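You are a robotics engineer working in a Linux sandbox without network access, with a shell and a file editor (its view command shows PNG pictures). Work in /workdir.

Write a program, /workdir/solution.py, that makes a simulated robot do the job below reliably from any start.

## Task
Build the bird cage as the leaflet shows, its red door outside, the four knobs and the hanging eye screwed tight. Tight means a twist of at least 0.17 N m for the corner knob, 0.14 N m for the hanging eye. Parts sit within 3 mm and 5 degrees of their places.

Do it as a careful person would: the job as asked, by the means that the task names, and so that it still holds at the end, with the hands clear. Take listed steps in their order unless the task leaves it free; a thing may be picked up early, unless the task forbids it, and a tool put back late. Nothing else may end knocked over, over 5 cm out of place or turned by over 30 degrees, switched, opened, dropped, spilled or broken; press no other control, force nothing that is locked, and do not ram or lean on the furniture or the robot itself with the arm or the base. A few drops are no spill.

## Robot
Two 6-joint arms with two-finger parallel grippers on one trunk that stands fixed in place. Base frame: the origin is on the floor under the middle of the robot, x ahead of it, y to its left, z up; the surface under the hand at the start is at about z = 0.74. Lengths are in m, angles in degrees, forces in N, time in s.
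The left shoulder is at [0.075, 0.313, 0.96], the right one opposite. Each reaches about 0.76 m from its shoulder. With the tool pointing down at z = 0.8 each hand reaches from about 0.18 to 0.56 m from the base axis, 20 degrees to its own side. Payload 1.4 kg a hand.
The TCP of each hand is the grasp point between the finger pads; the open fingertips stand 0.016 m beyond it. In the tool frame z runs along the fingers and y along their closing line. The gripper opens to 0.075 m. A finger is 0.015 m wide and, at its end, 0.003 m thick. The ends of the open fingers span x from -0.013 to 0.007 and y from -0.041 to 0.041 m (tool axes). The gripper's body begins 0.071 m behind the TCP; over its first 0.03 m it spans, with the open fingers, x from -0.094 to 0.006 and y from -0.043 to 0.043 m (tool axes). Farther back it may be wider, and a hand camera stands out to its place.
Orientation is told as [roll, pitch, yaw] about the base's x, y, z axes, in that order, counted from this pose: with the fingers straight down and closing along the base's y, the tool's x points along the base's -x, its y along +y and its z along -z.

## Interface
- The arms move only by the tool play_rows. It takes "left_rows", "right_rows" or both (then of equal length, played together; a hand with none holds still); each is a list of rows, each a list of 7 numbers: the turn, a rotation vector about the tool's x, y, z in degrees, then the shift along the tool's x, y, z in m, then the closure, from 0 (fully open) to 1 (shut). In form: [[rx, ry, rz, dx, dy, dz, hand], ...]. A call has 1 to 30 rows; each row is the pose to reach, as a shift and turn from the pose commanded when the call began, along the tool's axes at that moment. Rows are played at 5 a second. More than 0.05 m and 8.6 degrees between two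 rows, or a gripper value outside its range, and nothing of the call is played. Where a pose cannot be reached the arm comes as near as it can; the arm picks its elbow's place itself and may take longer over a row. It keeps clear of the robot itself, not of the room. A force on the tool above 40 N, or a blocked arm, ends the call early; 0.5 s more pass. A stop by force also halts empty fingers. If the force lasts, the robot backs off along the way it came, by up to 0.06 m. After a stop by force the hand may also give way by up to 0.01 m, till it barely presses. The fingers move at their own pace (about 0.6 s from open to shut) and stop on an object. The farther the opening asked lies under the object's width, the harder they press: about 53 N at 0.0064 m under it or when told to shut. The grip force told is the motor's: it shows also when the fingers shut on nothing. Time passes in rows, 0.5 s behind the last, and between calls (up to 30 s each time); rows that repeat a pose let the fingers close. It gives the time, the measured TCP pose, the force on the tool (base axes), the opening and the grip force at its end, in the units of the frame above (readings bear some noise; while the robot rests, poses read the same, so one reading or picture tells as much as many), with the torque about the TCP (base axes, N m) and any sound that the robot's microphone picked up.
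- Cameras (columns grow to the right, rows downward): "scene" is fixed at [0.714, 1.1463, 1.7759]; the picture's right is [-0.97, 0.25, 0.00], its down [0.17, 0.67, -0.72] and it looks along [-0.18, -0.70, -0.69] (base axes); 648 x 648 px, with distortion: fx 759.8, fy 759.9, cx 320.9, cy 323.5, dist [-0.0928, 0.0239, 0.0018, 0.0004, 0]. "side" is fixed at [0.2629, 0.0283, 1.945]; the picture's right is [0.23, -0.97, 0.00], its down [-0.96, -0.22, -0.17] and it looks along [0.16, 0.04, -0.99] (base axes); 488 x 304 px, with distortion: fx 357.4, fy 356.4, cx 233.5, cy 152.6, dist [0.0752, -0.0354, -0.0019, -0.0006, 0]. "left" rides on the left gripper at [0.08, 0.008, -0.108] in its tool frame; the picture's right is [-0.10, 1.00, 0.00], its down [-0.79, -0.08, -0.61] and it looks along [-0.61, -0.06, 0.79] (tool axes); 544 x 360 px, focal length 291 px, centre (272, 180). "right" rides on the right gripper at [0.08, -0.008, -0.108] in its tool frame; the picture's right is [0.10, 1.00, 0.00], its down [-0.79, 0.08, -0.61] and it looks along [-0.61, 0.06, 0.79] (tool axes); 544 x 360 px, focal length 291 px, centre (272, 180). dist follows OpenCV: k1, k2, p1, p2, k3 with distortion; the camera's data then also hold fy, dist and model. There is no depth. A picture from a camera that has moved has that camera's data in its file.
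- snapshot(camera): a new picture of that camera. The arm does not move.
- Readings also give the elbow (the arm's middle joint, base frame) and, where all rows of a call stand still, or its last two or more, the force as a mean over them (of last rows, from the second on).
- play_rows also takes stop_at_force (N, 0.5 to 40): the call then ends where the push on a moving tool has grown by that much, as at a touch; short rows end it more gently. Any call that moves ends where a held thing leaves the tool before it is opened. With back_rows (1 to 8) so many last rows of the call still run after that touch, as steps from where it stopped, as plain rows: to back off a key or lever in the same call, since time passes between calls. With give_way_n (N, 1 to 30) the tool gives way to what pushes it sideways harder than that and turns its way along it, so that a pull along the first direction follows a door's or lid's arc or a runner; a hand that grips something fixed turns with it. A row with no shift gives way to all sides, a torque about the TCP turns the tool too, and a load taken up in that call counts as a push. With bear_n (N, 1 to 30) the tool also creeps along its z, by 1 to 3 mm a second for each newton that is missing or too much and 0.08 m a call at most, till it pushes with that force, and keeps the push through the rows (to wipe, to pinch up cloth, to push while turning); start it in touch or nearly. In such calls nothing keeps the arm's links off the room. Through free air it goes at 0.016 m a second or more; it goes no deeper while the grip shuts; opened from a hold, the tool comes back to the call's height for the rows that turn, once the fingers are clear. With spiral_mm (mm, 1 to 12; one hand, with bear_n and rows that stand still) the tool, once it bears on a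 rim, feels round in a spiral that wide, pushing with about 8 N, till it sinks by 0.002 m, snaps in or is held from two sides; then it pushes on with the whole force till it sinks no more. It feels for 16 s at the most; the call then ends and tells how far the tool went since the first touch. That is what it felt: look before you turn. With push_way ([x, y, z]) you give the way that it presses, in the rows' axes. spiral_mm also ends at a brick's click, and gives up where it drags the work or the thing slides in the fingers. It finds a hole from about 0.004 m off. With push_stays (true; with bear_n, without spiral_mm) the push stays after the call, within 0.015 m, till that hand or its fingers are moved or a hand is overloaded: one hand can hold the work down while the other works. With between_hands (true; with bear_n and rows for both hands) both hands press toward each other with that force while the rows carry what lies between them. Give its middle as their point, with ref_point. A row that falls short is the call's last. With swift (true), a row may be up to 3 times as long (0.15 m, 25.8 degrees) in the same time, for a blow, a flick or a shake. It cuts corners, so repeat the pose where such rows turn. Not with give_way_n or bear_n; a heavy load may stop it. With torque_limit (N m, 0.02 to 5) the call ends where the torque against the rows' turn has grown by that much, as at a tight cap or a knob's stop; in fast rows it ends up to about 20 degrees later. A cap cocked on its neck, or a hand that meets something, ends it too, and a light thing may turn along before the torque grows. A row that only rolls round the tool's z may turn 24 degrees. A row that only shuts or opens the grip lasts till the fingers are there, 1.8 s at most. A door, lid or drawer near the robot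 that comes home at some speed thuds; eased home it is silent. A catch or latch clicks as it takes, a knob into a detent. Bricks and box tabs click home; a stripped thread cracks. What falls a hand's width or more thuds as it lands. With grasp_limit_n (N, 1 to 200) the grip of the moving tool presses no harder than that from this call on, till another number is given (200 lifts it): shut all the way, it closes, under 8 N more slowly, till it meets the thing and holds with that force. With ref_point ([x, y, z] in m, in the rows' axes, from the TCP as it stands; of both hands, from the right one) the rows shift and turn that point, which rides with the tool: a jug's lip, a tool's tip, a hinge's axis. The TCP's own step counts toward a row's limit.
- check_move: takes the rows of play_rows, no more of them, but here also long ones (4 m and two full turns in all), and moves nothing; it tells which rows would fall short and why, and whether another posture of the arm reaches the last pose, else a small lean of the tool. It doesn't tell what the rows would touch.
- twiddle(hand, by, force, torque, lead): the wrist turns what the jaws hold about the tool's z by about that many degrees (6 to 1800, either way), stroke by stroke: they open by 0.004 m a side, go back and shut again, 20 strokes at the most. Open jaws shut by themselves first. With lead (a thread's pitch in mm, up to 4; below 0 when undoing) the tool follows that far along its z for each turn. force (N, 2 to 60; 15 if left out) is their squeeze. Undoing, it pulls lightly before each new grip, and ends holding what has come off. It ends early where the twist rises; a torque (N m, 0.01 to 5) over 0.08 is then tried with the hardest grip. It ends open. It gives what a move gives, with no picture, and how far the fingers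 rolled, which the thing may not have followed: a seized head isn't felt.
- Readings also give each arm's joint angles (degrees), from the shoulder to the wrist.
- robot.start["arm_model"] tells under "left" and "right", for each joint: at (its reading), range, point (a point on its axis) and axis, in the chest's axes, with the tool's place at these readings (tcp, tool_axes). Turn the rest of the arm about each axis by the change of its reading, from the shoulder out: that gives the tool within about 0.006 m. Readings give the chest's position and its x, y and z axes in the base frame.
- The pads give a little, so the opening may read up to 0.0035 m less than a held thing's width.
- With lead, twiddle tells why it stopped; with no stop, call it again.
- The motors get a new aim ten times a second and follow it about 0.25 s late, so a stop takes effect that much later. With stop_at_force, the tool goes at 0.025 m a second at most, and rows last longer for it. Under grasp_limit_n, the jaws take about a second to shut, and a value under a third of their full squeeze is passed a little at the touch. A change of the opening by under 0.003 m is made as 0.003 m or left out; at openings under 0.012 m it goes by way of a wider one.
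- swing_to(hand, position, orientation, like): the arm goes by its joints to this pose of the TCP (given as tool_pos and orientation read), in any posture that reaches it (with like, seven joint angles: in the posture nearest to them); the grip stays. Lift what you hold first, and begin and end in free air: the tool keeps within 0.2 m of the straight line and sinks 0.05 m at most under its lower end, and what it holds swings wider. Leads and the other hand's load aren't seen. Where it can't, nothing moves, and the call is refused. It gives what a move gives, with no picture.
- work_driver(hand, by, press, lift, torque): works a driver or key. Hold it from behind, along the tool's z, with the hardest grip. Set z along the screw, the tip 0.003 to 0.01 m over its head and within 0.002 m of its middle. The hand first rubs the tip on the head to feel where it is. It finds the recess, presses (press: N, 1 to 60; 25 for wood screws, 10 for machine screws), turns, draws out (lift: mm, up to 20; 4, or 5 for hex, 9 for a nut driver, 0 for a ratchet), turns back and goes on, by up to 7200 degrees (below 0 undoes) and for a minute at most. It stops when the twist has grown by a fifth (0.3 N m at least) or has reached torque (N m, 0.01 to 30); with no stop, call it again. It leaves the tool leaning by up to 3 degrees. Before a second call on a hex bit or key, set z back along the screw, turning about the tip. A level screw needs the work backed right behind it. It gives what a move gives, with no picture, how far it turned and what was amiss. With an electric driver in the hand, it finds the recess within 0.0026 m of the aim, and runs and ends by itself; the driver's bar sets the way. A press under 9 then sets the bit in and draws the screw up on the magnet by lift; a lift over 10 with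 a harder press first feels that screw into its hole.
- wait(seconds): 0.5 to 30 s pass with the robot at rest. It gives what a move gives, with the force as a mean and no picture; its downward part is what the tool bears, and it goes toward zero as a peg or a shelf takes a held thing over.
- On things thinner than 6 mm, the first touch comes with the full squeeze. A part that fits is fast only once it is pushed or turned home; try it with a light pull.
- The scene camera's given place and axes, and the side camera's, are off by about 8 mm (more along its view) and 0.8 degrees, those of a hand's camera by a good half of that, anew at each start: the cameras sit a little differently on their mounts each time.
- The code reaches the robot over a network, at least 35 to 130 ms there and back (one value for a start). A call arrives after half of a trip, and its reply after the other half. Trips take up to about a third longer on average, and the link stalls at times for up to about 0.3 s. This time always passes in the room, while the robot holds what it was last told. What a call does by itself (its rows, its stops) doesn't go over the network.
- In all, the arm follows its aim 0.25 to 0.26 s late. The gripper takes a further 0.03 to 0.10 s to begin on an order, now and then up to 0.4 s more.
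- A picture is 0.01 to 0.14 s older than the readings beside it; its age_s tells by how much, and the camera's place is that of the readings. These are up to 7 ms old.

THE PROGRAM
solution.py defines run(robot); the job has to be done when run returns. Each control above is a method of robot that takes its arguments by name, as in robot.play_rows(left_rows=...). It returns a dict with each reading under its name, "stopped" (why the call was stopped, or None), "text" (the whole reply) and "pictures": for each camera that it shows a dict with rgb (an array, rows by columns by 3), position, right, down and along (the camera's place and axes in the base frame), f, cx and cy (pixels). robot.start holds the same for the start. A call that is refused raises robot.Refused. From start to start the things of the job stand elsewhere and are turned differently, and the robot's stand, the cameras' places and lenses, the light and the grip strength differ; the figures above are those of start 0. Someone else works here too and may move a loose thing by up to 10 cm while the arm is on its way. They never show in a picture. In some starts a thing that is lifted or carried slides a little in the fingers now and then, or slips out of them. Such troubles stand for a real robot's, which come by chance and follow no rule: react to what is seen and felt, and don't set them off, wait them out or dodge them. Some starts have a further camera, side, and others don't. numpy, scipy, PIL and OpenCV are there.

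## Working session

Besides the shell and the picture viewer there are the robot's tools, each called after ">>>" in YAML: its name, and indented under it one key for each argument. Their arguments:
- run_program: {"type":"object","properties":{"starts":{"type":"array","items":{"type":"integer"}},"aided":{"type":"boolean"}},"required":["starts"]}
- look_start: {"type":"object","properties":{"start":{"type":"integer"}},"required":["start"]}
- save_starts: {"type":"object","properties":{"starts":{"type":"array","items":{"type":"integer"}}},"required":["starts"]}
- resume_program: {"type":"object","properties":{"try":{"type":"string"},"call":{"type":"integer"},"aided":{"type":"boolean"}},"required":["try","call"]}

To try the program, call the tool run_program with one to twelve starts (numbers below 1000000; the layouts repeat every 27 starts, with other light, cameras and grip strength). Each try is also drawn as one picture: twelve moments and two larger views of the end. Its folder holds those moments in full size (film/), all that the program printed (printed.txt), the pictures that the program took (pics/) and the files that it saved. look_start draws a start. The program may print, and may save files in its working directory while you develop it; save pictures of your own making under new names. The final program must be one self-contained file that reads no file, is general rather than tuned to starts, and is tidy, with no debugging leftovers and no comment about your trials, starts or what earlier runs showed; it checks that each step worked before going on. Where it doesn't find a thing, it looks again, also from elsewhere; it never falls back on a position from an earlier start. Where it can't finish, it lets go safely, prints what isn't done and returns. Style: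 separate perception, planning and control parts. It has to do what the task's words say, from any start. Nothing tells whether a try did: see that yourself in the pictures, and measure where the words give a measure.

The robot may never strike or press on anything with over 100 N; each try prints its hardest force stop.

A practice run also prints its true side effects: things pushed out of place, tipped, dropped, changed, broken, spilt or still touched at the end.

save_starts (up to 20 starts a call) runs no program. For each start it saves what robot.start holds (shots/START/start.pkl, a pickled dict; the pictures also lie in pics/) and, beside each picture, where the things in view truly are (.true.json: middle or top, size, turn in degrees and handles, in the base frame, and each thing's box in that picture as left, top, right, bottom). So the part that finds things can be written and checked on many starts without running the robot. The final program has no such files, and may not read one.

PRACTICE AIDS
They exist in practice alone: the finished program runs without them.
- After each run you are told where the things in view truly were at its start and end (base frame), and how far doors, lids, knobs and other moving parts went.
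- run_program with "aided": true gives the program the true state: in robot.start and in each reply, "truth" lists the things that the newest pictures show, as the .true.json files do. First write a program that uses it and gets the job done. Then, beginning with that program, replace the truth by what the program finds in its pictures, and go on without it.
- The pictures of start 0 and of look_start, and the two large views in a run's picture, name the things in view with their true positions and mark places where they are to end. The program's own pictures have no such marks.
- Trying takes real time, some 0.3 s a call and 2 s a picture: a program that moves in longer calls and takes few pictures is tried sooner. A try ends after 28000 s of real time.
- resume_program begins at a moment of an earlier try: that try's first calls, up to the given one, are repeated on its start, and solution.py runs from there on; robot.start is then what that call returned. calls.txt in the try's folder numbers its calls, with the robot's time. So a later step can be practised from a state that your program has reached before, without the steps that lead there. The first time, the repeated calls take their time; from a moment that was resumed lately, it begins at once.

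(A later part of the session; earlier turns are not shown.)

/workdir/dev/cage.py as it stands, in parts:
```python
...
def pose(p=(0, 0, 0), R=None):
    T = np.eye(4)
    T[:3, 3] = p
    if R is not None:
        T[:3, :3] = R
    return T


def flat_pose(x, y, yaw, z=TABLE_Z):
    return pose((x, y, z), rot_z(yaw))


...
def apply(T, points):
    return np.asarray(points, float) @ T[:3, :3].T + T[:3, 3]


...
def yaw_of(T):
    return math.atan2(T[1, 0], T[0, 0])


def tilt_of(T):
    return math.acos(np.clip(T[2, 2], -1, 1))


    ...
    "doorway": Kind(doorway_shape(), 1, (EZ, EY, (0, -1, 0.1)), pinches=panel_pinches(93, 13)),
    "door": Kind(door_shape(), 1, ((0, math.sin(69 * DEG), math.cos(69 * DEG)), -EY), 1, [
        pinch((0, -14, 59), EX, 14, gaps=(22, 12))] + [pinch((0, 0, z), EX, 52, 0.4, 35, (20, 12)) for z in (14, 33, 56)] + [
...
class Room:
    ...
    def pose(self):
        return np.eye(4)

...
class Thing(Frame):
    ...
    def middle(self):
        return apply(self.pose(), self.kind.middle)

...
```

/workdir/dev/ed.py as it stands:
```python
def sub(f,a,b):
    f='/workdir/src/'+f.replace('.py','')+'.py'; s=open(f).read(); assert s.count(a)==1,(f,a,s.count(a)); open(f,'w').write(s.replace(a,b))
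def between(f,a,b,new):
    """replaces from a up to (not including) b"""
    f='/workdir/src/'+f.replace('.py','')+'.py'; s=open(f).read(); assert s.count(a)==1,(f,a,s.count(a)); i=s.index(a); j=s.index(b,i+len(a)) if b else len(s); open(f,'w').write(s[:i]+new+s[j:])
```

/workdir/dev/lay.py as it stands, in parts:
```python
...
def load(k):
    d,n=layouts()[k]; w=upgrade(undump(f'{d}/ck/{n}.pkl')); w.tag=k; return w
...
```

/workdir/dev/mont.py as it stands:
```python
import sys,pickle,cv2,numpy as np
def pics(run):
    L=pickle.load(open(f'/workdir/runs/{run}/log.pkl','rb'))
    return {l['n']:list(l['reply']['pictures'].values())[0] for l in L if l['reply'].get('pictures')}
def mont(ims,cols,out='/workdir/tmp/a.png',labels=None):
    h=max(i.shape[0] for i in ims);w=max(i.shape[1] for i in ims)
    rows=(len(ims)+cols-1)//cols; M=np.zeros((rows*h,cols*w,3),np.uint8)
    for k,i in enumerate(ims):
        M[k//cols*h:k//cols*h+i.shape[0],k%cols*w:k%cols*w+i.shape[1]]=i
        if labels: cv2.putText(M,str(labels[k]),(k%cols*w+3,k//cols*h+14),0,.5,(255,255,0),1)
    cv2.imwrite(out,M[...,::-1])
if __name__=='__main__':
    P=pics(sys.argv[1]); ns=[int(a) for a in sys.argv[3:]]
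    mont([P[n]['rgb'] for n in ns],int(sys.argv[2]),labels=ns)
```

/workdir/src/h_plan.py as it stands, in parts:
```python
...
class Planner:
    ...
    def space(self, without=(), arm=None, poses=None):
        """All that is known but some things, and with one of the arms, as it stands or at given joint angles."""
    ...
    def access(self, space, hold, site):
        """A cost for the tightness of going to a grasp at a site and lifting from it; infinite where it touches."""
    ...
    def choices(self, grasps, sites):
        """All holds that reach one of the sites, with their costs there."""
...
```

```bash
cd /workdir; cat src/f_world.py
```

```text
# ---------------------------------------------------------------------------- perception: the model of the room

STATE_SIZE = 240
ON_TABLE = spread((1, 1, 0.15), (0.05, 0.05, 1))
SUPPORTED, PLAIN = 0.16, 0.33  # shares of a thing's edges that a picture has to show


class Belief:
    """One Gaussian over the errors of all that is estimated: arms, cameras and things."""

    def __init__(self):
        self.cov, self.owners, self.used = np.zeros((STATE_SIZE, STATE_SIZE)), [], 0

    def add(self, owner, covariance):
        span = slice(self.used, self.used + len(covariance))
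        self.cov[span, span], self.used = covariance, span.stop
        self.owners.append(owner)
        return span

    def renew(self, span, slopes, noise):
        """Makes a span of the errors a linear function of the present errors, plus noise."""
        rows = slopes @ self.cov
        self.cov[span], self.cov[:, span] = rows, rows.T
        self.cov[span, span] = rows @ slopes.T + noise

    def save(self):
        """The present estimates, to go back to."""
        holders = self.owners + [owner.arm for owner in self.owners if isinstance(owner, Tool)]
        return self.cov.copy(), [(holder, dict(vars(holder))) for holder in holders]

    def restore(self, saved):
        self.cov = saved[0].copy()
        for holder, values in saved[1]:
            vars(holder).update(values)

    def learn(self, slopes, sharpness, pull):
        """Takes in a measurement of slopes @ errors, given by its information matrix and vector."""
        cross = self.cov @ slopes.T
        gain = np.linalg.inv(np.eye(len(pull)) + sharpness @ slopes @ cross)
        change = cross @ gain @ pull
        self.cov -= cross @ gain @ sharpness @ cross.T
        self.cov = (self.cov + self.cov.T) / 2
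        for owner in self.owners:
            owner.correct(change[owner.span])


class Room:
    """The base frame."""

    def pose(self):
        return np.eye(4)

    def slopes(self):
        """How the pose shifts and turns with the belief's errors."""
        return np.zeros((6, STATE_SIZE))

    def seen_from(self, other):
        """The pose in another frame, and its slopes there."""
        T, F = self.pose(), other.pose()
        return inv(F) @ T, twice(F[:3, :3].T) @ (self.slopes() - lever(T[:3, 3] - F[:3, 3]) @ other.slopes())


class Frame(Room):
    """A frame that rides on a parent, at a pose that is estimated."""

    def __init__(self, belief, parent, local, covariance):
        self.belief, self.parent, self.local = belief, parent, local
        self.span = belief.add(self, covariance)

    def pose(self):
        return self.parent.pose() @ self.local

    def slopes(self):
        R = self.parent.pose()[:3, :3]
        slopes = lever(R @ self.local[:3, 3]) @ self.parent.slopes()
        slopes[:, self.span] += twice(R)
        return slopes

    def correct(self, change):
        self.local = nudge(self.local, change)

    def reset(self, parent, local, covariance):
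        self.parent, self.local = parent, local
        self.belief.renew(self.span, np.zeros((6, STATE_SIZE)), covariance)

    def attach(self, parent):
        self.local, slopes = self.seen_from(parent)
        self.parent = parent
        self.belief.renew(self.span, slopes, 0)

    def loosen(self, covariance, about=(0, 0, 0)):
        """Allows for an unseen move about one of its own points, given along the parent's axes."""
        carry = lever(-self.local[:3, :3] @ about)
        self.belief.cov[self.span, self.span] += carry @ covariance @ carry.T


class Tool(Room):
    """An arm's true tool frame: its joints are off by offsets, drift, sag and backlash, its foot by a pose."""

    DRIFT = np.array([0.05, 0.04, 0.04, 0.05, 0.06, 0.06]) * DEG

    def __init__(self, belief, hand):
        self.belief, self.arm, self.hand = belief, Kinematics(hand), hand
        self.arm.foot = nudge(self.arm.foot, np.array([0, 0, 0, 0.1, -0.9, 0]) * DEG)
        self.errors = np.array([np.zeros(6), np.zeros(6), (0, 0.05, 0.1, 0.35, 1.7, 0), (-0.15, -0.02, 0, 0, -0.05, -0.02)]) * DEG
        sizes = np.concatenate([np.array([0.7, 0.7, 0.7, 3.5, 1.5, 2.7]) * DEG, self.DRIFT,
                                np.array([0, 0.04, 0.1, 0.3, 0.5, 0.3, 0.05, 0.02, 0.02, 0.02, 0.04, 0.03]) * DEG,
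                                np.full(3, 0.006), np.array([0.3, 0.5, 0.05]) * DEG])
        root = np.diag(sizes)
        working = self.arm.inverse(pose((0.4, 0.25 * self.arm.side, 0.85), TOOL_DOWN))
        root[24:27, :6] = -self.arm.jacobian(working)[:3] * sizes[:6]
        self.span = belief.add(self, root @ root.T)
        self.reading, self.lash, self.opening, self.cache = working, np.zeros(6), FULL_OPENING, None

    def read(self, reading, opening, way=()):
        """Takes in new readings of the joints, which got there by the given way."""
        steps = np.diff(np.vstack([self.reading, *way, reading]), axis=0)
        for step in steps[:-1] if len(way) else steps:
            self.lash = np.clip(self.lash + step / (0.3 * DEG), -1, 1)
        kept = math.exp(-np.linalg.norm(steps, axis=1).sum() / (15 * DEG))
        drift = slice(self.span.start + 6, self.span.start + 12)
        self.belief.renew(drift, kept * np.eye(STATE_SIZE)[drift], (1 - kept ** 2) * np.diag(self.DRIFT ** 2))
        self.errors[1] *= kept
        self.reading, self.opening, self.cache = reading, opening, None

    def strain(self, size, lasting=0.0):
        """Allows for the links' bending under a new load or a touch, and for offsets that have been learnt amiss."""
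        errors = slice(self.span.start, self.span.start + 12)
        self.belief.cov[errors, errors] += np.diag(np.outer((lasting, size), (0.5, 0.3, 0.3, 0.6, 1, 1)).ravel() ** 2)

    def state(self):
        if self.cache is None:
            weight = self.arm.weight(self.reading + self.errors[0])
            factors = np.array([np.ones(6), np.ones(6), weight, self.lash])
            q = self.reading + (factors * self.errors).sum(0)
            T, slopes = self.arm.forward(q), np.zeros((6, STATE_SIZE))
            slopes[:, self.span] = np.hstack([np.tile(self.arm.jacobian(q), 4) * factors.ravel(),
                                              lever(T[:3, 3] - self.arm.foot[:3, 3])])
            self.cache = q, T, slopes
        return self.cache

    def joints(self):
        return self.state()[0]

    def pose(self):
        return self.state()[1]

    def slopes(self):
        return self.state()[2]

    def doubt(self):
        """By what angle the tool may be off."""
        return math.sqrt(np.trace(self.slopes()[3:] @ self.belief.cov @ self.slopes()[3:].T))

    def readings_at(self, q, lash=0.0):
        """What the joints read when they truly stand at q."""
        return q - self.errors[0] - self.errors[1] - self.errors[2] * self.arm.weight(q) - self.errors[3] * lash

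    def correct(self, change):
        self.errors = self.errors + change[:24].reshape(4, 6)
        self.arm.foot, self.cache = nudge(self.arm.foot, change[24:]), None


class Thing(Frame):
    """A part of the kit or of the furniture."""

    def __init__(self, belief, parent, name):
        super().__init__(belief, parent, np.eye(4), ON_TABLE)
        self.name, self.kind = name, KINDS[name.split()[0]]
        self.known, self.stands, self.grasp, self.source, self.misses = False, False, None, None, 0

    def middle(self):
        return apply(self.pose(), self.kind.middle)

    def line(self):
        """The thing and those that carry it."""
        return [self] + (self.parent.line() if isinstance(self.parent, Thing) else [])


class World:
    """What is known of the arms, the cameras and the things, and how pictures improve on it."""

    COUNTS = {"cup": 2, "perch": 2, "post": 4, "short": 2, "knob": 4}

    def __init__(self):
        self.belief, self.room, self.rng = Belief(), Room(), np.random.default_rng(1)
        self.tools = {hand: Tool(self.belief, hand) for hand in HANDS}
        self.cameras = {hand: Frame(self.belief, tool, tool.arm.mount, spread((3, 3, 4.5), 0.3)) for hand, tool in self.tools.items()}
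        names = [f"{kind} {k + 1}" if kind in self.COUNTS else kind for kind in KINDS for k in range(self.COUNTS.get(kind, 1))]
        self.things = {name: Thing(self.belief, self.room, name) for name in names}
        # A hand's camera always sees what that hand holds from the same side, and so always with the same error.
        self.guises = {hand: Frame(self.belief, self.room, np.eye(4), ON_TABLE) for hand in HANDS}

    def known(self):
        return [thing for thing in self.things.values() if all(one.known for one in thing.line())]

    def solids(self):
        """The things that are known, and those that are missed where they stood and may still be near."""
        return [thing for thing in self.things.values() if all(one.known or one.stands for one in thing.line())]

    def lose(self, thing):
        thing.known, thing.stands = False, not isinstance(thing.parent, Tool) and (thing.known or thing.stands)
        thing.attach(self.room)

    def family(self, thing):
        """A thing and the parts that are fitted to it."""
        return [thing] + [one for one in self.things.values() if one.known and thing in one.line()[1:]]

    def assembly(self, thing):
        """What a thing looks like with the parts that are fitted to it."""
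        family, shape = self.family(thing), Shape()
        for one in family:
            shape.include(one.kind.shape, inv(thing.pose()) @ one.pose())
        return Kind(shape) if len(family) > 1 else thing.kind

    def all(self, kind):
        return [thing for thing in self.things.values() if thing.kind is KINDS[kind]]

    def held(self, hand):
        return next((thing for thing in self.known() if thing.parent is self.tools[hand]), None)

    def hold(self, thing):
        """The hold that a hand has on a thing, as it now sits in the fingers."""
        return Hold(thing.parent.hand, Grasp(inv(thing.local), thing.grasp.hold, thing.grasp.opening, 0.0))

    def take(self, name, data):
        """Makes a picture of a camera's data, with the robot blanked out."""
        picture = Picture(data)
        if name not in self.cameras:
            self.cameras[name] = Frame(self.belief, self.room, picture.given, spread(9, 0.7))
        picture.name, picture.camera, picture.place = name, self.cameras[name], self.cameras[name].pose()
        self.blank_out(picture, {hand: tool.joints() for hand, tool in self.tools.items()})
        return picture

    def blank_out(self, picture, joints):
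        for hand, tool in self.tools.items():
            centres, radii = tool.arm.body(joints[hand], tool.opening)
            slopes = tool.seen_from(picture.camera)[1][:3]
            doubt = 1.5 * math.sqrt(np.linalg.eigvalsh(slopes @ self.belief.cov @ slopes.T)[-1])
            first = len(tool.arm.balls) if hand == picture.name else 0
            picture.hide(apply(inv(picture.place), centres[0, first:]), 1.2 * radii[first:] + doubt + 0.5 * MM)
        if picture.name in HANDS:
            picture.sight[PALM_ROW:] = 0

    def imagine(self, hand, q, camera):
        """An empty picture, as a hand would take it at the joint angles q."""
        picture = Picture(dict(rgb=np.zeros((360, 544, 3), np.uint8), f=291, cx=272, cy=180, position=camera[:3, 3],
                               right=camera[:3, 0], down=camera[:3, 1], along=camera[:3, 2]))
        picture.name, picture.camera, picture.place = hand, self.cameras[hand], camera
        self.blank_out(picture, {name: q if name == hand else tool.joints() for name, tool in self.tools.items()})
        return picture

    def plainness(self, picture, points):
        """How well a picture shows points: 1 from near, less from afar, 0 if hidden."""
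        into = inv(picture.place)
        points = apply(into, points)
        pixels, distance = picture.project(points), np.linalg.norm(points, axis=1)
        shown = picture.shows(pixels, points[:, 2]) & (np.abs(pixels - picture.centre) < picture.centre - 15).all(1)
        tracer = Tracer(picture, [(thing.kind.shape, into @ thing.pose()) for thing in self.known()])
        shown[shown] = tracer.cast(pixels[shown])[1] > points[shown, 2] - 0.02
        return shown * np.clip((0.6 - distance) / 0.3, 0, 1)

    def foresee(self, hand, q, camera, thing, group):
        """How far off, across its way down, a thing would be known to be after a hand's view of it and a group."""
        picture = self.imagine(hand, q, camera)
        things = self.known()
        placed = [(one.kind.shape, inv(camera) @ one.pose()) for one in things]
        marks = Marks(picture, placed, [i for i, one in enumerate(things) if one is thing or one in group])
        marks.offsets, marks.fits = np.zeros((len(marks.pixel), 1)), 0.6 * marks.due(slice(None))[:, None] ** 2
        T, error = inv(camera) @ thing.pose(), np.zeros((6, 6))
        for rows in map(np.flatnonzero, (marks.body == things.index(thing), marks.body != things.index(thing))):
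            weak = np.linalg.inv(spread(10, 5))
            seen = marks.settle(rows, marks.slopes(rows, T[:3, 3]), np.zeros(6), weak, np.zeros(6), (0.8,)).sharpness if len(rows) else 0
            error += np.linalg.inv(seen + weak) + self.floor(picture, T)
        turn = twice(camera[:3, :3])
        return self.doubt(thing, group[0], np.linalg.inv(turn @ error @ turn.T))

    def doubt(self, thing, target, gained=0):
        """How far a thing's lower corners may be off, across their way down to a target, with some more information."""
        slopes = twice(target.pose()[:3, :3]) @ thing.seen_from(target)[1]
        after = np.linalg.inv(np.linalg.inv(slopes @ self.belief.cov @ slopes.T + spread(0.1, 0.05)) + gained)
        ends = [lever(thing.pose()[:3, :3] @ (corner * (1, 1, 0)))[:2] for corner in (thing.kind.shape.lo, thing.kind.shape.hi)]
        return math.sqrt(np.mean([np.trace(end @ after @ end.T) for end in ends]))

    def sight_fingers(self, hand, data):
        """Learns from the outline of a hand's open fingers how its camera sits on it."""
        picture, tool = Picture(data), self.tools[hand]
        T, slopes = tool.seen_from(self.cameras[hand])
        guess, evidence = fit_body(lambda U: FingerMarks(picture, U, tool.opening), T, slopes @ self.belief.cov @ slopes.T,
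                                   36, self.rng)
        if evidence.support > 0.45:
            self.take_in(T, slopes, guess, evidence, spread(0.15, 0.15))
        return evidence.support

    def take_in(self, T, slopes, guess, evidence, floor):
        """Takes in the evidence of edges that were sought round a guess, trusting it less where it surprises."""
        expected = slopes @ self.belief.cov @ slopes.T
        pull = evidence.pull - evidence.sharpness @ gap(T, guess)
        move = expected @ np.linalg.solve(np.eye(6) + evidence.sharpness @ (expected + floor), pull)
        surprise = move @ np.linalg.solve(expected + 1e-12 * np.eye(6), move)
        soften = np.linalg.inv(np.eye(6) + evidence.sharpness @ (floor + max(surprise / 16 - 1, 0) * expected))
        self.belief.learn(slopes, soften @ evidence.sharpness, soften @ pull)

    def apparent(self, picture, thing):
        """The frame in which a thing appears to a picture's camera."""
        return self.guises[picture.name] if thing.parent is self.tools.get(picture.name) else thing

    def placed(self, picture, things):
        into = inv(picture.camera.pose())
        return [(thing.kind.shape, into @ self.apparent(picture, thing).pose()) for thing in things]

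    def blur(self, marks, rows, slopes, origin):
        """By how many pixels marks may be off."""
        rates = marks.slopes(rows, origin)
        return math.sqrt(np.mean(rates @ (slopes @ self.belief.cov @ slopes.T) * rates) * 6)

    def observe(self, picture, only=None):
        """Fits the known things to a picture; gives the support that each thing in view finds there."""
        things, supports, leaders = self.known(), {}, set()
        frames = [self.apparent(picture, thing) for thing in things]
        pending = [i for i, thing in enumerate(things) if only is None or thing in only]
        while pending:
            placed = self.placed(picture, things)
            marks = Marks(picture, placed, pending)
            rows = {i: np.flatnonzero(marks.body == i) for i in pending}
            pending = [i for i in pending if len(rows[i]) >= 10]
            blurs = {i: self.blur(marks, rows[i], frames[i].seen_from(picture.camera)[1], placed[i][1][:3, 3]) for i in pending}
            done = sorted((i for i in pending if blurs[i] < 1.6), key=lambda i: -len(rows[i]))
            if done:
                marks.search(4, 3)
                for i in done:
                    supports[things[i]] = self.refine(marks, rows[i], frames[i], placed[i][1])
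            elif pending:
                lead = min(pending, key=lambda i: blurs[i] / len(rows[i]) ** 2)
                into = twice(inv(picture.camera.pose())[:3, :3] @ things[lead].pose()[:3, :3])
                group = [i for i in pending if i == lead or lead not in leaders and self.blur(
                    marks, rows[i], into @ frames[i].seen_from(frames[lead])[1], placed[i][1][:3, 3]) < min(3, blurs[lead] / 2)]
                support = self.lock(picture, frames[lead], placed, group, blurs[lead])
                leaders.add(lead)
                if len(group) == 1:
                    supports[things[lead]], done = support, [lead]
            pending = [i for i in pending if i not in done]
        picture.place = picture.camera.pose()
        return supports

    def retry(self, picture, things, widen):
        """Fits things to a picture anew with more room for error, and keeps the outcome if they then fit much better."""
        before, saved = sum(picture.supports.get(thing, 0) for thing in things), self.belief.save()
        widen()
        supports = self.observe(picture, things)
        log("   retry", len(things), things[0].name, round(before, 2), round(sum(supports.values()), 2))
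        if sum(supports.values()) > 1.2 * before + 0.08:
            picture.supports |= supports
        else:
            self.belief.restore(saved)
            picture.place = picture.camera.pose()

    def floor(self, picture, T):
        """The part of a fit's error that more edges do not lessen."""
        distance, ray = max(np.linalg.norm(T[:3, 3]), 0.1), np.append(T[:3, 3], np.zeros(3))
        return spread(0.05 + 0.12 * distance / picture.f / MM, 0.05) + 0.002 ** 2 * np.outer(ray, ray)

    def refine(self, marks, rows, thing, guess):
        T, slopes = thing.seen_from(marks.picture.camera)
        mean, precision = gap(T, guess), np.linalg.inv(slopes @ self.belief.cov @ slopes.T + self.floor(marks.picture, T))
        evidence = marks.settle(rows, marks.slopes(rows, guess[:3, 3]), mean, precision, mean, (2, 1.4, 1, 0.8, 0.8))
        if evidence.support > SUPPORTED:
            self.take_in(T, slopes, guess, evidence, self.floor(marks.picture, T))
        return evidence.support

    def lock(self, picture, thing, placed, group, blur):
        """Seeks a thing whose place is in doubt, together with those that are well known relative to it."""
        T, slopes = thing.seen_from(picture.camera)

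        def make_marks(U):
            carry = U @ inv(T)
            return Marks(picture, [(shape, carry @ V if i in group else V) for i, (shape, V) in enumerate(placed)], group)

        floor = self.floor(picture, T) * (1 if len(group) == 1 else 9)
        guess, evidence = fit_body(make_marks, T, slopes @ self.belief.cov @ slopes.T + floor, min(3.5 * blur, 60), self.rng)
        if evidence and evidence.support > SUPPORTED:
            self.take_in(T, slopes, guess, evidence, floor)
        return evidence.support if evidence else 0.0

    def grip(self, thing, hold):
        """Notes that a hand has shut on a thing, which the pads have then squared and centred."""
        tool, grasp = self.tools[hold.hand], hold.grasp
        if not isinstance(thing.parent, Tool):
            thing.source = thing.pose()
        thing.attach(tool)
        thing.grasp = grasp
        tool.strain(0.2 * DEG)
        thing.loosen(spread((0.7, 2, 0.7), (3, 1.5, 3)), grasp.centre)
        guise, axes = self.guises[hold.hand], twice(thing.local[:3, :3].T @ self.cameras[hold.hand].local[:3, :3])
        guise.reset(thing, np.eye(4), 0)
        guise.loosen(axes @ spread((0.15, 0.2, 1.5), (0.8, 0.8, 0.15)) @ axes.T, grasp.centre)
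        if grasp.flat is None:
            thing.loosen(spread(2, (4, 4, 12)), grasp.centre)
            return
        centre, across = apply(thing.local, grasp.centre), thing.local[:3, :3] @ grasp.across
        slopes = np.zeros((3, STATE_SIZE))
        slopes[:, thing.span] = np.vstack([lever(centre - thing.local[:3, 3])[1], lever(across)[[0, 2]] * (0, 0, 0, 1, 1, 1)])
        sharpness = np.diag(np.array([0.4 * MM, *[(1 if grasp.flat else 3) * DEG] * 2]) ** -2)
        self.belief.learn(slopes, sharpness, -sharpness @ (centre[1], across[0], across[2]))

    def expect(self, thing, parent, local, covariance):
        """Takes in that a thing must be near a pose in another frame."""
        T, slopes = thing.seen_from(parent)
        sharpness = np.linalg.inv(covariance)
        self.belief.learn(slopes, sharpness, sharpness @ gap(local, T))
```

```bash
cd /workdir/dev; cat L S; for s in 78 69 68; do echo == $s; ./L 040_start$s 170 | grep -n -i "door \|door$\|TROUBLE\|raked" | grep -v doorway | head -40; done
```

```text
#!/bin/bash
# log of a run without the see lines
d=$(ls -d /workdir/runs/${1}* | tail -1); grep -v '^    see' $d/log.txt | cut -c1-${2:-200}
#!/bin/bash
# short summary of runs
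for d in /workdir/runs/${1}*; do echo "== $(basename $d)"; grep -E 'CHECKPOINT [^o]|TROUBLE|STOPPED|REFUSED|NOTE|DONE|Error|^cage\.|found' $d/log.txt | sed -E 's/CHECKPOINT //; s/TROUBLE/!!/' | sed -E "s/ [0-9]+s [0-9]+r( [0-9]+c [0-9]+M [0-9]+m)?//; s/the //g" | cut -c1-${2:-90} | tr '\n' ';' | cut -c1-${3:-3000}; echo; done
== 78
11:[56]    score door 17.2 [743. 372. 744.] 69
37:[103] TROUBLE there is no way to set the tray aside
445:[593] route door inf NONE
446:[593] TROUBLE there is no way to bring the door to its place
447:[596] route door 18 NONE
448:[596] route door inf NONE
449:[596] route door inf NONE
450:[596] TROUBLE there is no way to set the door aside
451:[596] route door 18.3 l[0,-10,33]p44>table
452:[604] MOVED door [695. 358. 754.] -163.0 90 from estimate 50
453:[608]    retry 1 door 0.17 0.25
454:[608]    score door 5.4 [694. 351. 744.] 69
455:[608]    retry 1 door 0.17 0.26
456:[608] TROUBLE the door is not where it was
457:[617]    score door 11.1 [691. 348. 752.] 90
458:[617] found door [691.4  347.87 752.05] [685.46 352.18 743.91] 90
459:[617] route door inf NONE
460:[617] TROUBLE there is no way to bring the door to its place
461:[617] route door 18 NONE
462:[617] route door inf NONE
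463:[617] route door inf NONE
464:[617] TROUBLE there is no way to set the door aside
465:[617] route door inf NONE
466:[617] TROUBLE there is no way to bring the door to its place
467:[617] route door inf NONE
468:[617] TROUBLE there is no way to bring the door to its place
469:[617] route door 18 NONE
470:[617] route door inf NONE
471:[617] route door inf NONE
472:[617] TROUBLE there is no way to set the door aside
473:[617] route door inf NONE
474:[617] TROUBLE there is no way to bring the door to its place
475:[617] route door inf NONE
476:[617] TROUBLE there is no way to bring the door to its place
477:[617] route door 18 NONE
478:[617] route door inf NONE
479:[617] route door inf NONE
480:[617] TROUBLE there is no way to set the door aside
481:[617] route door inf NONE
482:[617] TROUBLE there is no way to bring the door to its place
== 69
10:[48]    score door 17.7 [739. 463. 744.] 69
52:[128] TROUBLE there is no way to set the tray aside
53:[129] TROUBLE there is no way to set the tray aside
421:[562] route door inf NONE
422:[562] TROUBLE there is no way to bring the door to its place
423:[566] route door 18 NONE
424:[566] route door inf NONE
425:[566] route door inf NONE
426:[566] TROUBLE there is no way to set the door aside
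427:[566] route door 21.2 l[0,-10,33]p51>table
428:[574] MOVED door [718. 444. 745.] 142.0 69 from estimate 26
429:[578]    retry 1 door 0.11 0.54
430:[578] raked [-35.36 -35.36  -0.  ] [-23.4 -12.7 1.4 | -1.1 -0.3 -8.9]
431:[578] CHECKPOINT door 1286s 1375r 217c 416M 243m
432:[578] route door inf NONE
433:[578] TROUBLE there is no way to bring the door to its place
434:[580] route door 18 NONE
435:[580] route door inf NONE
436:[580] route door inf NONE
437:[580] TROUBLE there is no way to set the door aside
438:[580] route door 20.7 l[0,-10,33]p47>table
439:[590]    retry 1 door 0.03 0.29
440:[590]    score door 5.4 [720. 440. 744.] 69
441:[590]    retry 1 door 0.29 0.49
442:[590] raked [-15.31 -36.96  -0.  ] [0.8 -6.6 -0.0 | 0.3 0.9 0.2]
443:[590] CHECKPOINT door 1318s 1388r 220c 416M 243m
444:[590] route door inf NONE
445:[590] TROUBLE there is no way to bring the door to its place
446:[591] route door 18 NONE
447:[591] route door inf NONE
448:[591] route door inf NONE
449:[591] TROUBLE there is no way to set the door aside
450:[591] route door 23.2 l[0,-10,33]p52>table
451:[598] MOVED door [715. 455. 754.] 151.0 90 from estimate 18
452:[601]    retry 1 door 0.03 0.1
453:[601]    retry 1 door 0.03 0
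454:[601] TROUBLE the door is not where it was
455:[612]    score door 15.8 [719. 462. 744.] 69
456:[612] found door [719.18 462.47 744.49] [708.75 468.13 744.77] 69
457:[612] route door inf NONE
== 68
13:[54]    score door 17.5 [708. 307. 744.] 69
427:[557] route door inf NONE
428:[557] TROUBLE there is no way to bring the door to its place
429:[560] route door 18 NONE
430:[560] route door 8.3 l[0,-2,51]p45>table
431:[567] MOVED door [714. 293. 751.] 172.0 83 from estimate 17
433:[568] MOVED door [713. 290. 745.] 173.0 69 from estimate 18
434:[568] TROUBLE the left hand missed the door
435:[581]    score door 27.2 [712. 292. 744.] 69
436:[581] found door [711.7  291.8  744.49] [708.82 307.42 744.5 ] 69
437:[581] route door inf NONE
438:[581] TROUBLE there is no way to bring the door to its place
439:[581] route door 18 NONE
440:[581] route door 11.1 l[-4,-3,58]p54>table
441:[588] MOVED door [714. 259. 753.] -154.0 89 from estimate 35
443:[589] TROUBLE the left hand missed the door
444:[680] TROUBLE the door is not to be seen
445:[774] TROUBLE the door is not to be seen
449:[871] TROUBLE the door is not to be seen
450:[966] TROUBLE the door is not to be seen
454:[1066] TROUBLE the door is not to be seen
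```

```bash
cd /workdir/dev; cat fake.py lay.py harness.py env.py
```

```text
"""plans the whole job offline from survey checkpoints: fake.py run ..."""
from lay import *
OUT=[]
cage.checkpoint=lambda *a:0; cage.mm=mm; cage.show=show; cage.tru=lambda *a:''
def lg(*a):
    if a[0]=='carriage': OUT.append(f'c{a[1]:.1f}')
    if a[0]=='site': OUT.append(f'{a[1]}')
    if a[0]=='route' and (a[3].count('>')!=1 or a[2]>7) and a[3]!='NONE': OUT.append(f'{a[1]} {a[2]} {a[3]}')
cage.log=lg
class Fake(Builder):
    def rake(s,thing):
        [(h,site)]=s.planner.route(thing,*s.planner.drags(thing),makeshifts=s.planner.touches); OUT.append(f'RAKE {((site.pose-thing.pose())[:2,3]*1e3).round()}'); thing.local=shifted(site.pose,.004*EZ)
    def bring(s,thing,goals,liking=0.0,**k):
        if k.get('makeshifts'): OUT.append('(rough)')
        try: legs=s.planner.route(thing,goals,liking,**k)
        except NoWay:
            s.__class__=Builder; dump((s,thing,goals,liking),f'/tmp/nr_{s.tag}_{thing.name.replace(" ","")}.pkl'); s.__class__=Fake
            raise
        site=legs[-1][1]; thing.reset(s.world.room,site.pose if site.rest is None else site.rest,ON_TABLE); return site
    def insert(s,thing,target,seat,way): thing.reset(target,pose(way.thread*EZ)@seat,ON_TABLE)
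    def place_base(s,base,spot):
        holds,way=s.planner.carriage(base,[spot@t for t in base.kind.twins]); base.reset(s.world.room,spot,ON_TABLE)
        OUT.append('B'+' '.join(f"{h.hand[0]}{(h.grasp.centre*100).round().astype(int)}p{math.degrees(math.acos(-h.grasp.tool[2,2])):.0f}" for h in holds)+f' up{(way[1][2,3]-way[0][2,3])*1e3:.0f}')
    def catch_up(s,t):
        if not t.known: raise Trouble('unknown '+t.name)
    def recover(s): pass
    def go_home(s,h): pass
    def seek(s,t): raise Trouble('unknown '+t.name)
    def persist(s,step,thing,*a,tries=5):
        try: Builder.persist(s,step,thing,*a,tries=tries)
        except Trouble as t:
            if tries<3: raise
            OUT.append('FAIL '+thing.name); thing.known=False
    def tighten(s,thing,seat):
        h,a,sw=s.planner.strokes(thing,s.things['base'].pose()@seat); s.sw.append(f"{h.hand[0]}{sw/DEG:.0f}"); thing.local=seat
if __name__=='__main__':
  import re
  for k in sys.argv[1:]:
    w=load(int(k)); w.__class__=Fake; w.sw=[]; OUT.clear(); t0=time.time(); w.planner.reserved=[]; w.planner.surveyed=True
    try: w.lay_out(); w.assemble()
    except Trouble as t: OUT.append('STOP '+str(t))
    print(k,f'{time.time()-t0:.0f}s',' '.join(w.sw),'|',re.sub(r'\[-?\d+,-?\d+,-?\d+\]','',';'.join(OUT).replace('>seat','').replace("'",'').replace('knob ','k').replace('>table','>T')),flush=True)
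from env import *
cage.checkpoint=lambda *a:0; cage.mm=mm; cage.show=show; cage.tru=lambda *a:''; cage.log=lambda *a:0
def layouts():
    o={}
    for d in sorted(glob.glob('/workdir/runs/0[3-9]*')):
        if d.split('/')[-1][:3]<'034' or not os.path.exists(d+'/log.txt'): continue
        l=[x for x in open(d+'/log.txt') if 'CHECKPOINT survey' in x]
        if l: o[int(d.split('start')[-1])%27]=(d,int(l[0][1:].split(']')[0]))
    return dict(sorted(o.items()))
def load(k):
    d,n=layouts()[k]; w=upgrade(undump(f'{d}/ck/{n}.pkl')); w.tag=k; return w
if __name__=='__main__':
    for k,(d,n) in layouts().items():
        w=load(k)
        print(k,d.split('/')[-1],' '.join((f"{t.name[0]}({t.middle()[0]*1e3:.0f},{t.middle()[1]*1e3:.0f},{math.degrees(math.atan2(t.pose()[1,2],t.pose()[0,2])):.0f}{'' if tilt_of(t.pose())>1 else 'U'})" if t.known else t.name+'?') for t in w.world.all('knob')+w.world.all('eye')))
"""dev harness: logs calls and pictures, checkpoints the worker's state"""
import resource,inspect,pickle,time,os,io,cv2,numpy as np,traceback
import cage
from cage import *
np.set_printoptions(precision=2,suppress=True,linewidth=220)
class Pk(pickle.Pickler):
    def persistent_id(s,o):
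        if isinstance(o,Kind): return [k for k,v in KINDS.items() if v is o][0]
        if isinstance(o,Bot): return 'robot'
class Un(pickle.Unpickler):
    def persistent_load(s,k): return s.robot if k=='robot' else KINDS[k]
def dump(o,f):
    with open(f,'wb') as h: Pk(h).dump(o)
def undump(f,robot=None):
    u=Un(open(f,'rb')); u.robot=robot; return u.load()
def overlay(w,pic,k=1,only=None,cam=None):
    th=w.known(); im=(255*(pic.rgb/255.)**.8).astype('uint8'); im[pic.sight<50]=im[pic.sight<50]*(.85,.85,1)
    im=cv2.resize(im,None,fx=k,fy=k,interpolation=cv2.INTER_CUBIC)
    idx=[i for i,t in enumerate(th) if only is None or t.name in only]
    if idx:
      M=Marks(pic,[(t.kind.shape,inv(pic.place)@w.apparent(pic,t).pose()) for t in th],idx)
      if len(M.pixel):
        M.search(3,2); ok=(M.fits/(1+M.offsets**2)**2).max(1)
        for p,n,o in zip(M.pixel,M.normal,ok):
          q=(p+.5)*k-.5; t=n[::-1]*(1,-1)*k*.6
          cv2.line(im,tuple(((q-t)*16).astype(int)),tuple(((q+t)*16).astype(int)),(0,255,255) if o>.2 else (255,0,255),1,cv2.LINE_AA,4)
    return im
class Bot:
    def __init__(s,robot,n=0): s.r=robot; s.start=robot.start; s.Refused=robot.Refused; s.n=n; s.f=open('trace.txt','w'); s.clock=0; s.t0=time.time(); s.truth=robot.start.get('truth')
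    def __getattr__(s,name):
        def call(**k):
            s.n+=1
            try: r=getattr(s.r,name)(**k)
            except s.Refused as e: log('REFUSED',name,str(e)[:300]); raise
            s.last=r; s.clock=r.get('clock',s.clock); s.truth=r.get('truth') or s.truth
            moved(s,r)
            if r.get('stopped'): log('STOPPED',r['stopped'][:200])
            for key in r:
                if 'reach' in key or 'sound' in key or 'heard' in key: log('NOTE',key,str(r[key])[:200])
            s.f.write(f"#{s.n} {name} { {a:(len(b) if 'rows' in a else b) for a,b in k.items()} }\n{r.get('text','') if name!='snapshot' else ''}\n"); s.f.flush()
            return r
        return call
RAW=False; BOT=None; LOG=None
def log(*a):
    print(f'[{BOT.n}]',*a,file=LOG,flush=True)
def mm(g): return '['+' '.join(f'{v:.1f}' for v in g[:3]*1e3)+' | '+' '.join(f'{v:.1f}' for v in g[3:]/DEG)+']'
def begin(robot,n=0,states=False):
    global BOT,LOG
    BOT=Bot(robot,n); LOG=open('log.txt','w'); os.makedirs('ov',exist_ok=True); os.makedirs('ck',exist_ok=True); cage.log=log; cage.mm=mm; cage.checkpoint=checkpoint; cage.lag=lag; cage.show=show; cage.tru=tru
    old=World.observe
    def observe(self,picture,only=None):
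        if states:
            dump((self,dict(rgb=picture.rgb,f=picture.f,centre=picture.centre,name=picture.name,sight=picture.sight.astype('f2')),only),f'ov/{BOT.n:04d}.pkl')
        r=old(self,picture,only)
        cv2.imwrite(f'ov/{BOT.n:04d}_{picture.name}.jpg',overlay(self,picture)[...,::-1],[1,92])
        if RAW: cv2.imwrite(f'ov/{BOT.n:04d}_{picture.name}.png',picture.rgb[...,::-1])
        print(f'    see {BOT.n} {picture.name}',' '.join(f"{t.name.replace(' ','')}:{v:.2f}" for t,v in r.items()),file=LOG,flush=True)
        return r
    World.observe=observe
    def init(self,*a):
        Exception.__init__(self,*a); import inspect
        w=next((f.frame.f_locals['self'] for f in inspect.stack(0) if isinstance(f.frame.f_locals.get('self'),Worker)),None)
        if w: dump(w,f'ck/T{BOT.n}.pkl')
    Trouble.__init__=init
    return BOT
def checkpoint(w,tag=''):
def restore(robot,run,n,**k):
    b=begin(robot,n,**k); return upgrade(undump(f'/workdir/runs/{run}/ck/{n}.pkl',b))
def upgrade(w):
    if not hasattr(w.world,'guises'): w.world.guises={h:Frame(w.world.belief,w.world.room,np.eye(4),ON_TABLE) for h in HANDS}
    for t in w.things.values(): [vars(t).setdefault(*a) for a in (('misses',0),('stands',False),('source',t.pose()))]
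    vars(w).setdefault('done',[]); vars(w).setdefault('engaged',{h for h in HANDS if w.world.held(h)})
    vars(w.planner).setdefault('tried',collections.defaultdict(list))
    if not hasattr(w.planner,'reserved'): w.planner.reserved=[]
    if not hasattr(w.rig,'anchored'): w.rig.anchored={h:False for h in HANDS}
    return w
def show(legs):
    if not legs: return 'NONE'
    o=[]
    for h,s in legs:
        T=s.pose@h.grasp.tool; o.append(f"{h.hand[0]}{(h.grasp.centre*1e3).round().astype(int).tolist()}p{math.degrees(math.acos(-T[2,2])):.0f}>{s.kind}".replace(' ',''))
    return ' '.join(o)

def lag(hand,aims,reading,headings,tool,held):
    with open('lag.pkl','ab') as f: pickle.dump(dict(n=BOT.n,hand=hand,aims=aims,reading=reading,heading=headings[-1],weight=tool.arm.weight(tool.joints()),held=held and held.name,com=held and apply(held.local,held.kind.middle),q=tool.joints()),f)
NAMES={'cage base':'base','cage floor insert':'tray','short cage panel':'short','long cage panel':'long','doorway cage panel':'doorway','corner post':'post','perch':'perch','seed cup':'cup','cage roof':'roof','cage door':'door'}
TRUE={}
def tru(w,thing):
    """estimate and truth of a thing's middle in the base's frame (mm), with tilt and yaw"""
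    t=BOT.truth
    if not t: return ''
    t=t['things'] if isinstance(t,dict) else t
    for o in t:
        if NAMES.get(o['name'])=='base': TRUE['base']=o
    b=TRUE.get('base'); kind=thing.name.split()[0]
    c=[o for o in t if NAMES.get(o['name'])==kind]
    if not b or not c: return 'TRUTH?'
    o=min(c,key=lambda o:np.linalg.norm(o['centre']-thing.middle()))
    B=w.things['base'].pose(); yb=b['yaw']*DEG; yb+=round(wrap(yaw_of(B)-yb)/math.pi)*math.pi
    rel=rot_z(-yb)@(np.array(o['centre'])-b['centre'])+(0,0,.098)
    L=inv(B)@thing.pose(); est=apply(L,thing.kind.middle)
    per=2*math.pi/len(thing.kind.twins)
    return f"ERR {np.round((est-rel)*1e3,1)} tilt e{tilt_of(L)/DEG:.1f} t{o['tilt']} yaw e{wrap(yaw_of(L),math.pi/2)/DEG:.1f} t{wrap(o['yaw']*DEG-yb,math.pi/2)/DEG:.0f} true {np.round(rel*1e3,1)}"

SEEN={}
def moved(b,r):
    """logs things that the truth shows at a new place"""
    t=r.get('truth')
    if not t: return
    t=t['things'] if isinstance(t,dict) else t
    w=next((f.frame.f_locals['self'] for f in inspect.stack(0) if isinstance(f.frame.f_locals.get('self'),Worker)),None)
    held=[x.name.split()[0] for x in w.world.known() if isinstance(x.parent,Tool)] if w else []
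    if any(f.function=='place_base' for f in inspect.stack(0)): return
    for o in t:
        k=NAMES.get(o['name']); c=np.array(o['centre'])
        if not k or k in held: continue
        old=SEEN.setdefault(k,[]); d=min((np.linalg.norm(c-p) for p in old),default=0)
        if d>.0025 and w and w.planner.surveyed:
            e=min((np.linalg.norm(c-x.middle()) for x in w.world.all(k) if x.known),default=9)
            if e>.012 or k=='base': log('MOVED',k,c*1000,o['yaw'],o['tilt'],'from estimate',round(e*1000))
        if d>.0025 or not old: old.append(c)
import os
os.environ['OMP_NUM_THREADS']='1';os.environ['OPENBLAS_NUM_THREADS']='1'
import glob,pickle,json,time,sys
_s=''.join(open(f).read() for f in sorted(glob.glob('/workdir/src/*.py')))
if open('/workdir/dev/cage.py').read()!=_s: open(f'/tmp/c{os.getpid()}','w').write(_s); os.system(f'cp /tmp/c{os.getpid()} /workdir/dev/c{os.getpid()}; mv /workdir/dev/c{os.getpid()} /workdir/dev/cage.py')
import cage,harness
from harness import *
np.set_printoptions(precision=2,suppress=True,linewidth=200)
from mont import mont
def start_of(n): return pickle.load(open(f'/workdir/shots/{n}/start.pkl','rb'))
def reading_of(d,h):
    T=pose(d[h+'_tool_pos'],Rotation.from_euler('xyz',d[h+'_orientation'],degrees=True).as_matrix()@TOOL_DOWN)
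    return Kinematics(h).inverse(T)
def world_of(d):
    w=World()
    for h in HANDS: w.tools[h].read(reading_of(d,h),d[h+'_opening']); w.tools[h].lash[:]=0
    return w
def truth(start):
    T={}
    for f in glob.glob(f'/workdir/shots/{start}/pics/*.true.json'):
        for t in json.load(open(f))['things']: T[(t['name'],tuple(t['centre']))]=t
    nm={'cage base':'base','cage floor insert':'tray','short cage panel':'short','long cage panel':'long','doorway cage panel':'doorway','corner post':'post','perch':'perch','seed cup':'cup','cage roof':'roof','cage door':'door'}
    return [(nm[t['name']],t) for t in T.values()]
def ideal(rack=(.63,.33)):
    w=World()
    def put(n,T,par=None): t=w.things[n]; t.reset(par or w.room,T,ON_TABLE); t.known=True; return t
    r=put('rack',flat_pose(*rack,0)); put('table',pose((.0055,-.264,0)),r); put('leaflet',flat_pose(rack[0]+.13,rack[1]-.31,0))
    for n,T in SLOTS.items(): put(n,T,r)
    for t in w.tools.values(): t.arm.foot[:3,:3]=np.eye(3)
    w.put=put; P=Planner(w); P.surveyed=True
    return w,P
def replay(w,run,n):
    """the picture of a run's call, with the arm's reading taken from its camera data"""
    d=glob.glob(f'/workdir/runs/{run}*')[0]; calls=[int(l[1:].split()[0]) for l in open(d+'/trace.txt') if l[0]=='#' and ' snapshot ' in l]
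    fs=sorted((f for f in glob.glob(d+'/pics/*.png') if not f.split('/')[-1].startswith('000')),key=lambda f:int(f.split('/')[-1].split('_')[0]))
    if len(fs)!=len(calls): print('COUNT',len(fs),len(calls))
    f=fs[calls.index(n)]; cam=f[:-4].split('_')[-1]; j=json.load(open(f[:-4]+'.json')); j['rgb']=cv2.imread(f)[...,::-1].copy()
    if cam in HANDS:
        k=Kinematics(cam); w.tools[cam].read(k.inverse(Picture(j).given@inv(k.mount)),w.tools[cam].opening)
    return w.world.take(cam,j)
```

```bash
cd /workdir/dev; python - <<'E'
from ed import *
sub('e_kit','math.cos(69 * DEG)), -EY), 1, [','math.cos(69 * DEG)), *FLAT), 1, [')
E
cat > t.py <<'E'
from lay import *
for k in (4,7,14,15,24,25,26):
    w=load(k); d=w.things['door']; P=w.planner; P.surveyed=True; r=w.things['rack'].pose()
    for t in w.things.values():
        if t.kind.pinches and t is not d and t.kind.radius>.04: t.known=t.stands=False
    m=d.middle(); T=d.pose(); up=T[:3,2]
    print(k,(m*1e3).round(),'tilt',round(tilt_of(T)/DEG),'top heading',round(math.degrees(math.atan2(up[1],up[0]))),'in rack',(apply(inv(r),m)*1e3).round()[:2],'rack',(r[:2,3]*1e3).round(),round(yaw_of(r)/DEG))
    sp=P.space([d])
    for rest in d.kind.rests:
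        o=''
        for a in range(0,360,15):
            U=flat_pose(m[0],m[1],0)@rest; u=U[:3,2]; U=flat_pose(m[0],m[1],a*DEG-math.atan2(u[1],u[0]))@rest
            site=Site(U,.03,'table'); holds,c=P.choices(d.kind.grasps,[site])
            n=sum(P.access(sp,h,site)<9 for h in holds[:60])
            o+=f'{n:3d}' if n else '  .'
        print('   ',o)
E
python t.py
```

```text
4 [703. 349. 744.] tilt 69 top heading -41 in rack [125.  21.] rack [578. 328.] 0
      4  4  4  .  .  .  .  .  .  2  .  7 11 10  8  3  2  1  .  .  .  .  .  .
     18 18 12  .  .  .  .  .  .  .  .  2 18 18 14  .  .  .  .  .  .  .  .  2
      4  4  .  .  .  .  .  .  .  .  .  .  4  4  .  .  .  .  .  .  .  .  .  .
7 [682. 378. 744.] tilt 69 top heading -54 in rack [100.  47.] rack [582. 331.] 0
     14 14 12  8  .  .  .  .  .  . 10  1 12 12 12 11  .  .  .  .  .  .  4  4
     28 28 24 18  .  .  .  .  .  .  8  6 28 28 24 14  .  .  .  .  .  .  2  6
      4  4  4  4  .  .  .  .  .  .  8  4  4  8  8  4  .  .  .  .  .  .  .  .
14 [708. 307. 744.] tilt 69 top heading 108 in rack [131. -25.] rack [578. 332.] 0
      4  4  .  .  .  .  .  .  .  .  1  9  7  8  3  7  3  .  .  .  .  .  4  4
     12 12  .  .  .  .  .  .  .  .  . 12 12 12  .  .  .  .  .  .  .  .  . 12
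      .  .  .  .  .  .  .  .  .  .  .  4  4  .  2  .  .  .  .  .  .  .  .  .
15 [739. 463. 744.] tilt 69 top heading 60 in rack [109.  30.] rack [630. 433.] 0
      .  .  .  .  .  .  .  .  .  .  .  1  1  2  1  1  .  .  .  .  .  .  .  .
      .  .  .  .  .  .  .  .  .  .  .  .  .  .  .  .  .  .  .  .  .  .  .  .
      .  .  .  .  .  .  .  .  .  .  .  .  .  .  .  .  .  .  .  .  .  .  .  .
24 [743. 372. 744.] tilt 69 top heading 111 in rack [114.   0.] rack [629. 372.] 0
      .  .  .  .  .  .  .  .  .  .  1  1  2  1  1  .  .  .  .  .  .  .  .  .
      .  .  .  .  .  .  .  .  .  .  .  .  2  2  .  .  .  .  .  .  .  .  .  .
      .  .  .  .  .  .  .  .  .  .  .  .  4  4  .  .  .  .  .  .  .  .  .  .
25 [743. 383. 744.] tilt 69 top heading 91 in rack [113.   2.] rack [630. 381.] 0
      .  .  .  .  .  .  .  .  .  .  1  2  2  1  1  .  .  .  .  .  .  .  .  .
      6  6  .  .  .  .  .  .  .  .  .  4  6  6  .  .  .  .  .  .  .  .  .  2
      .  .  .  .  .  .  .  .  .  .  .  4  4  4  .  .  .  .  .  .  .  .  .  .
26 [595. 643. 744.] tilt 69 top heading -69 in rack [-32. 263.] rack [626. 379.] 0
     10 10  6  .  .  .  .  .  2  1  3 11 11 23 18 12  4  .  .  .  .  .  .  .
     10 12 16 14 10  .  .  .  .  .  .  . 10 16 18 16 10  .  .  .  .  .  .  .
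      .  .  2  .  .  .  .  .  .  .  .  .  4  4  4  4  4  .  .  .  .  .  .  .
```

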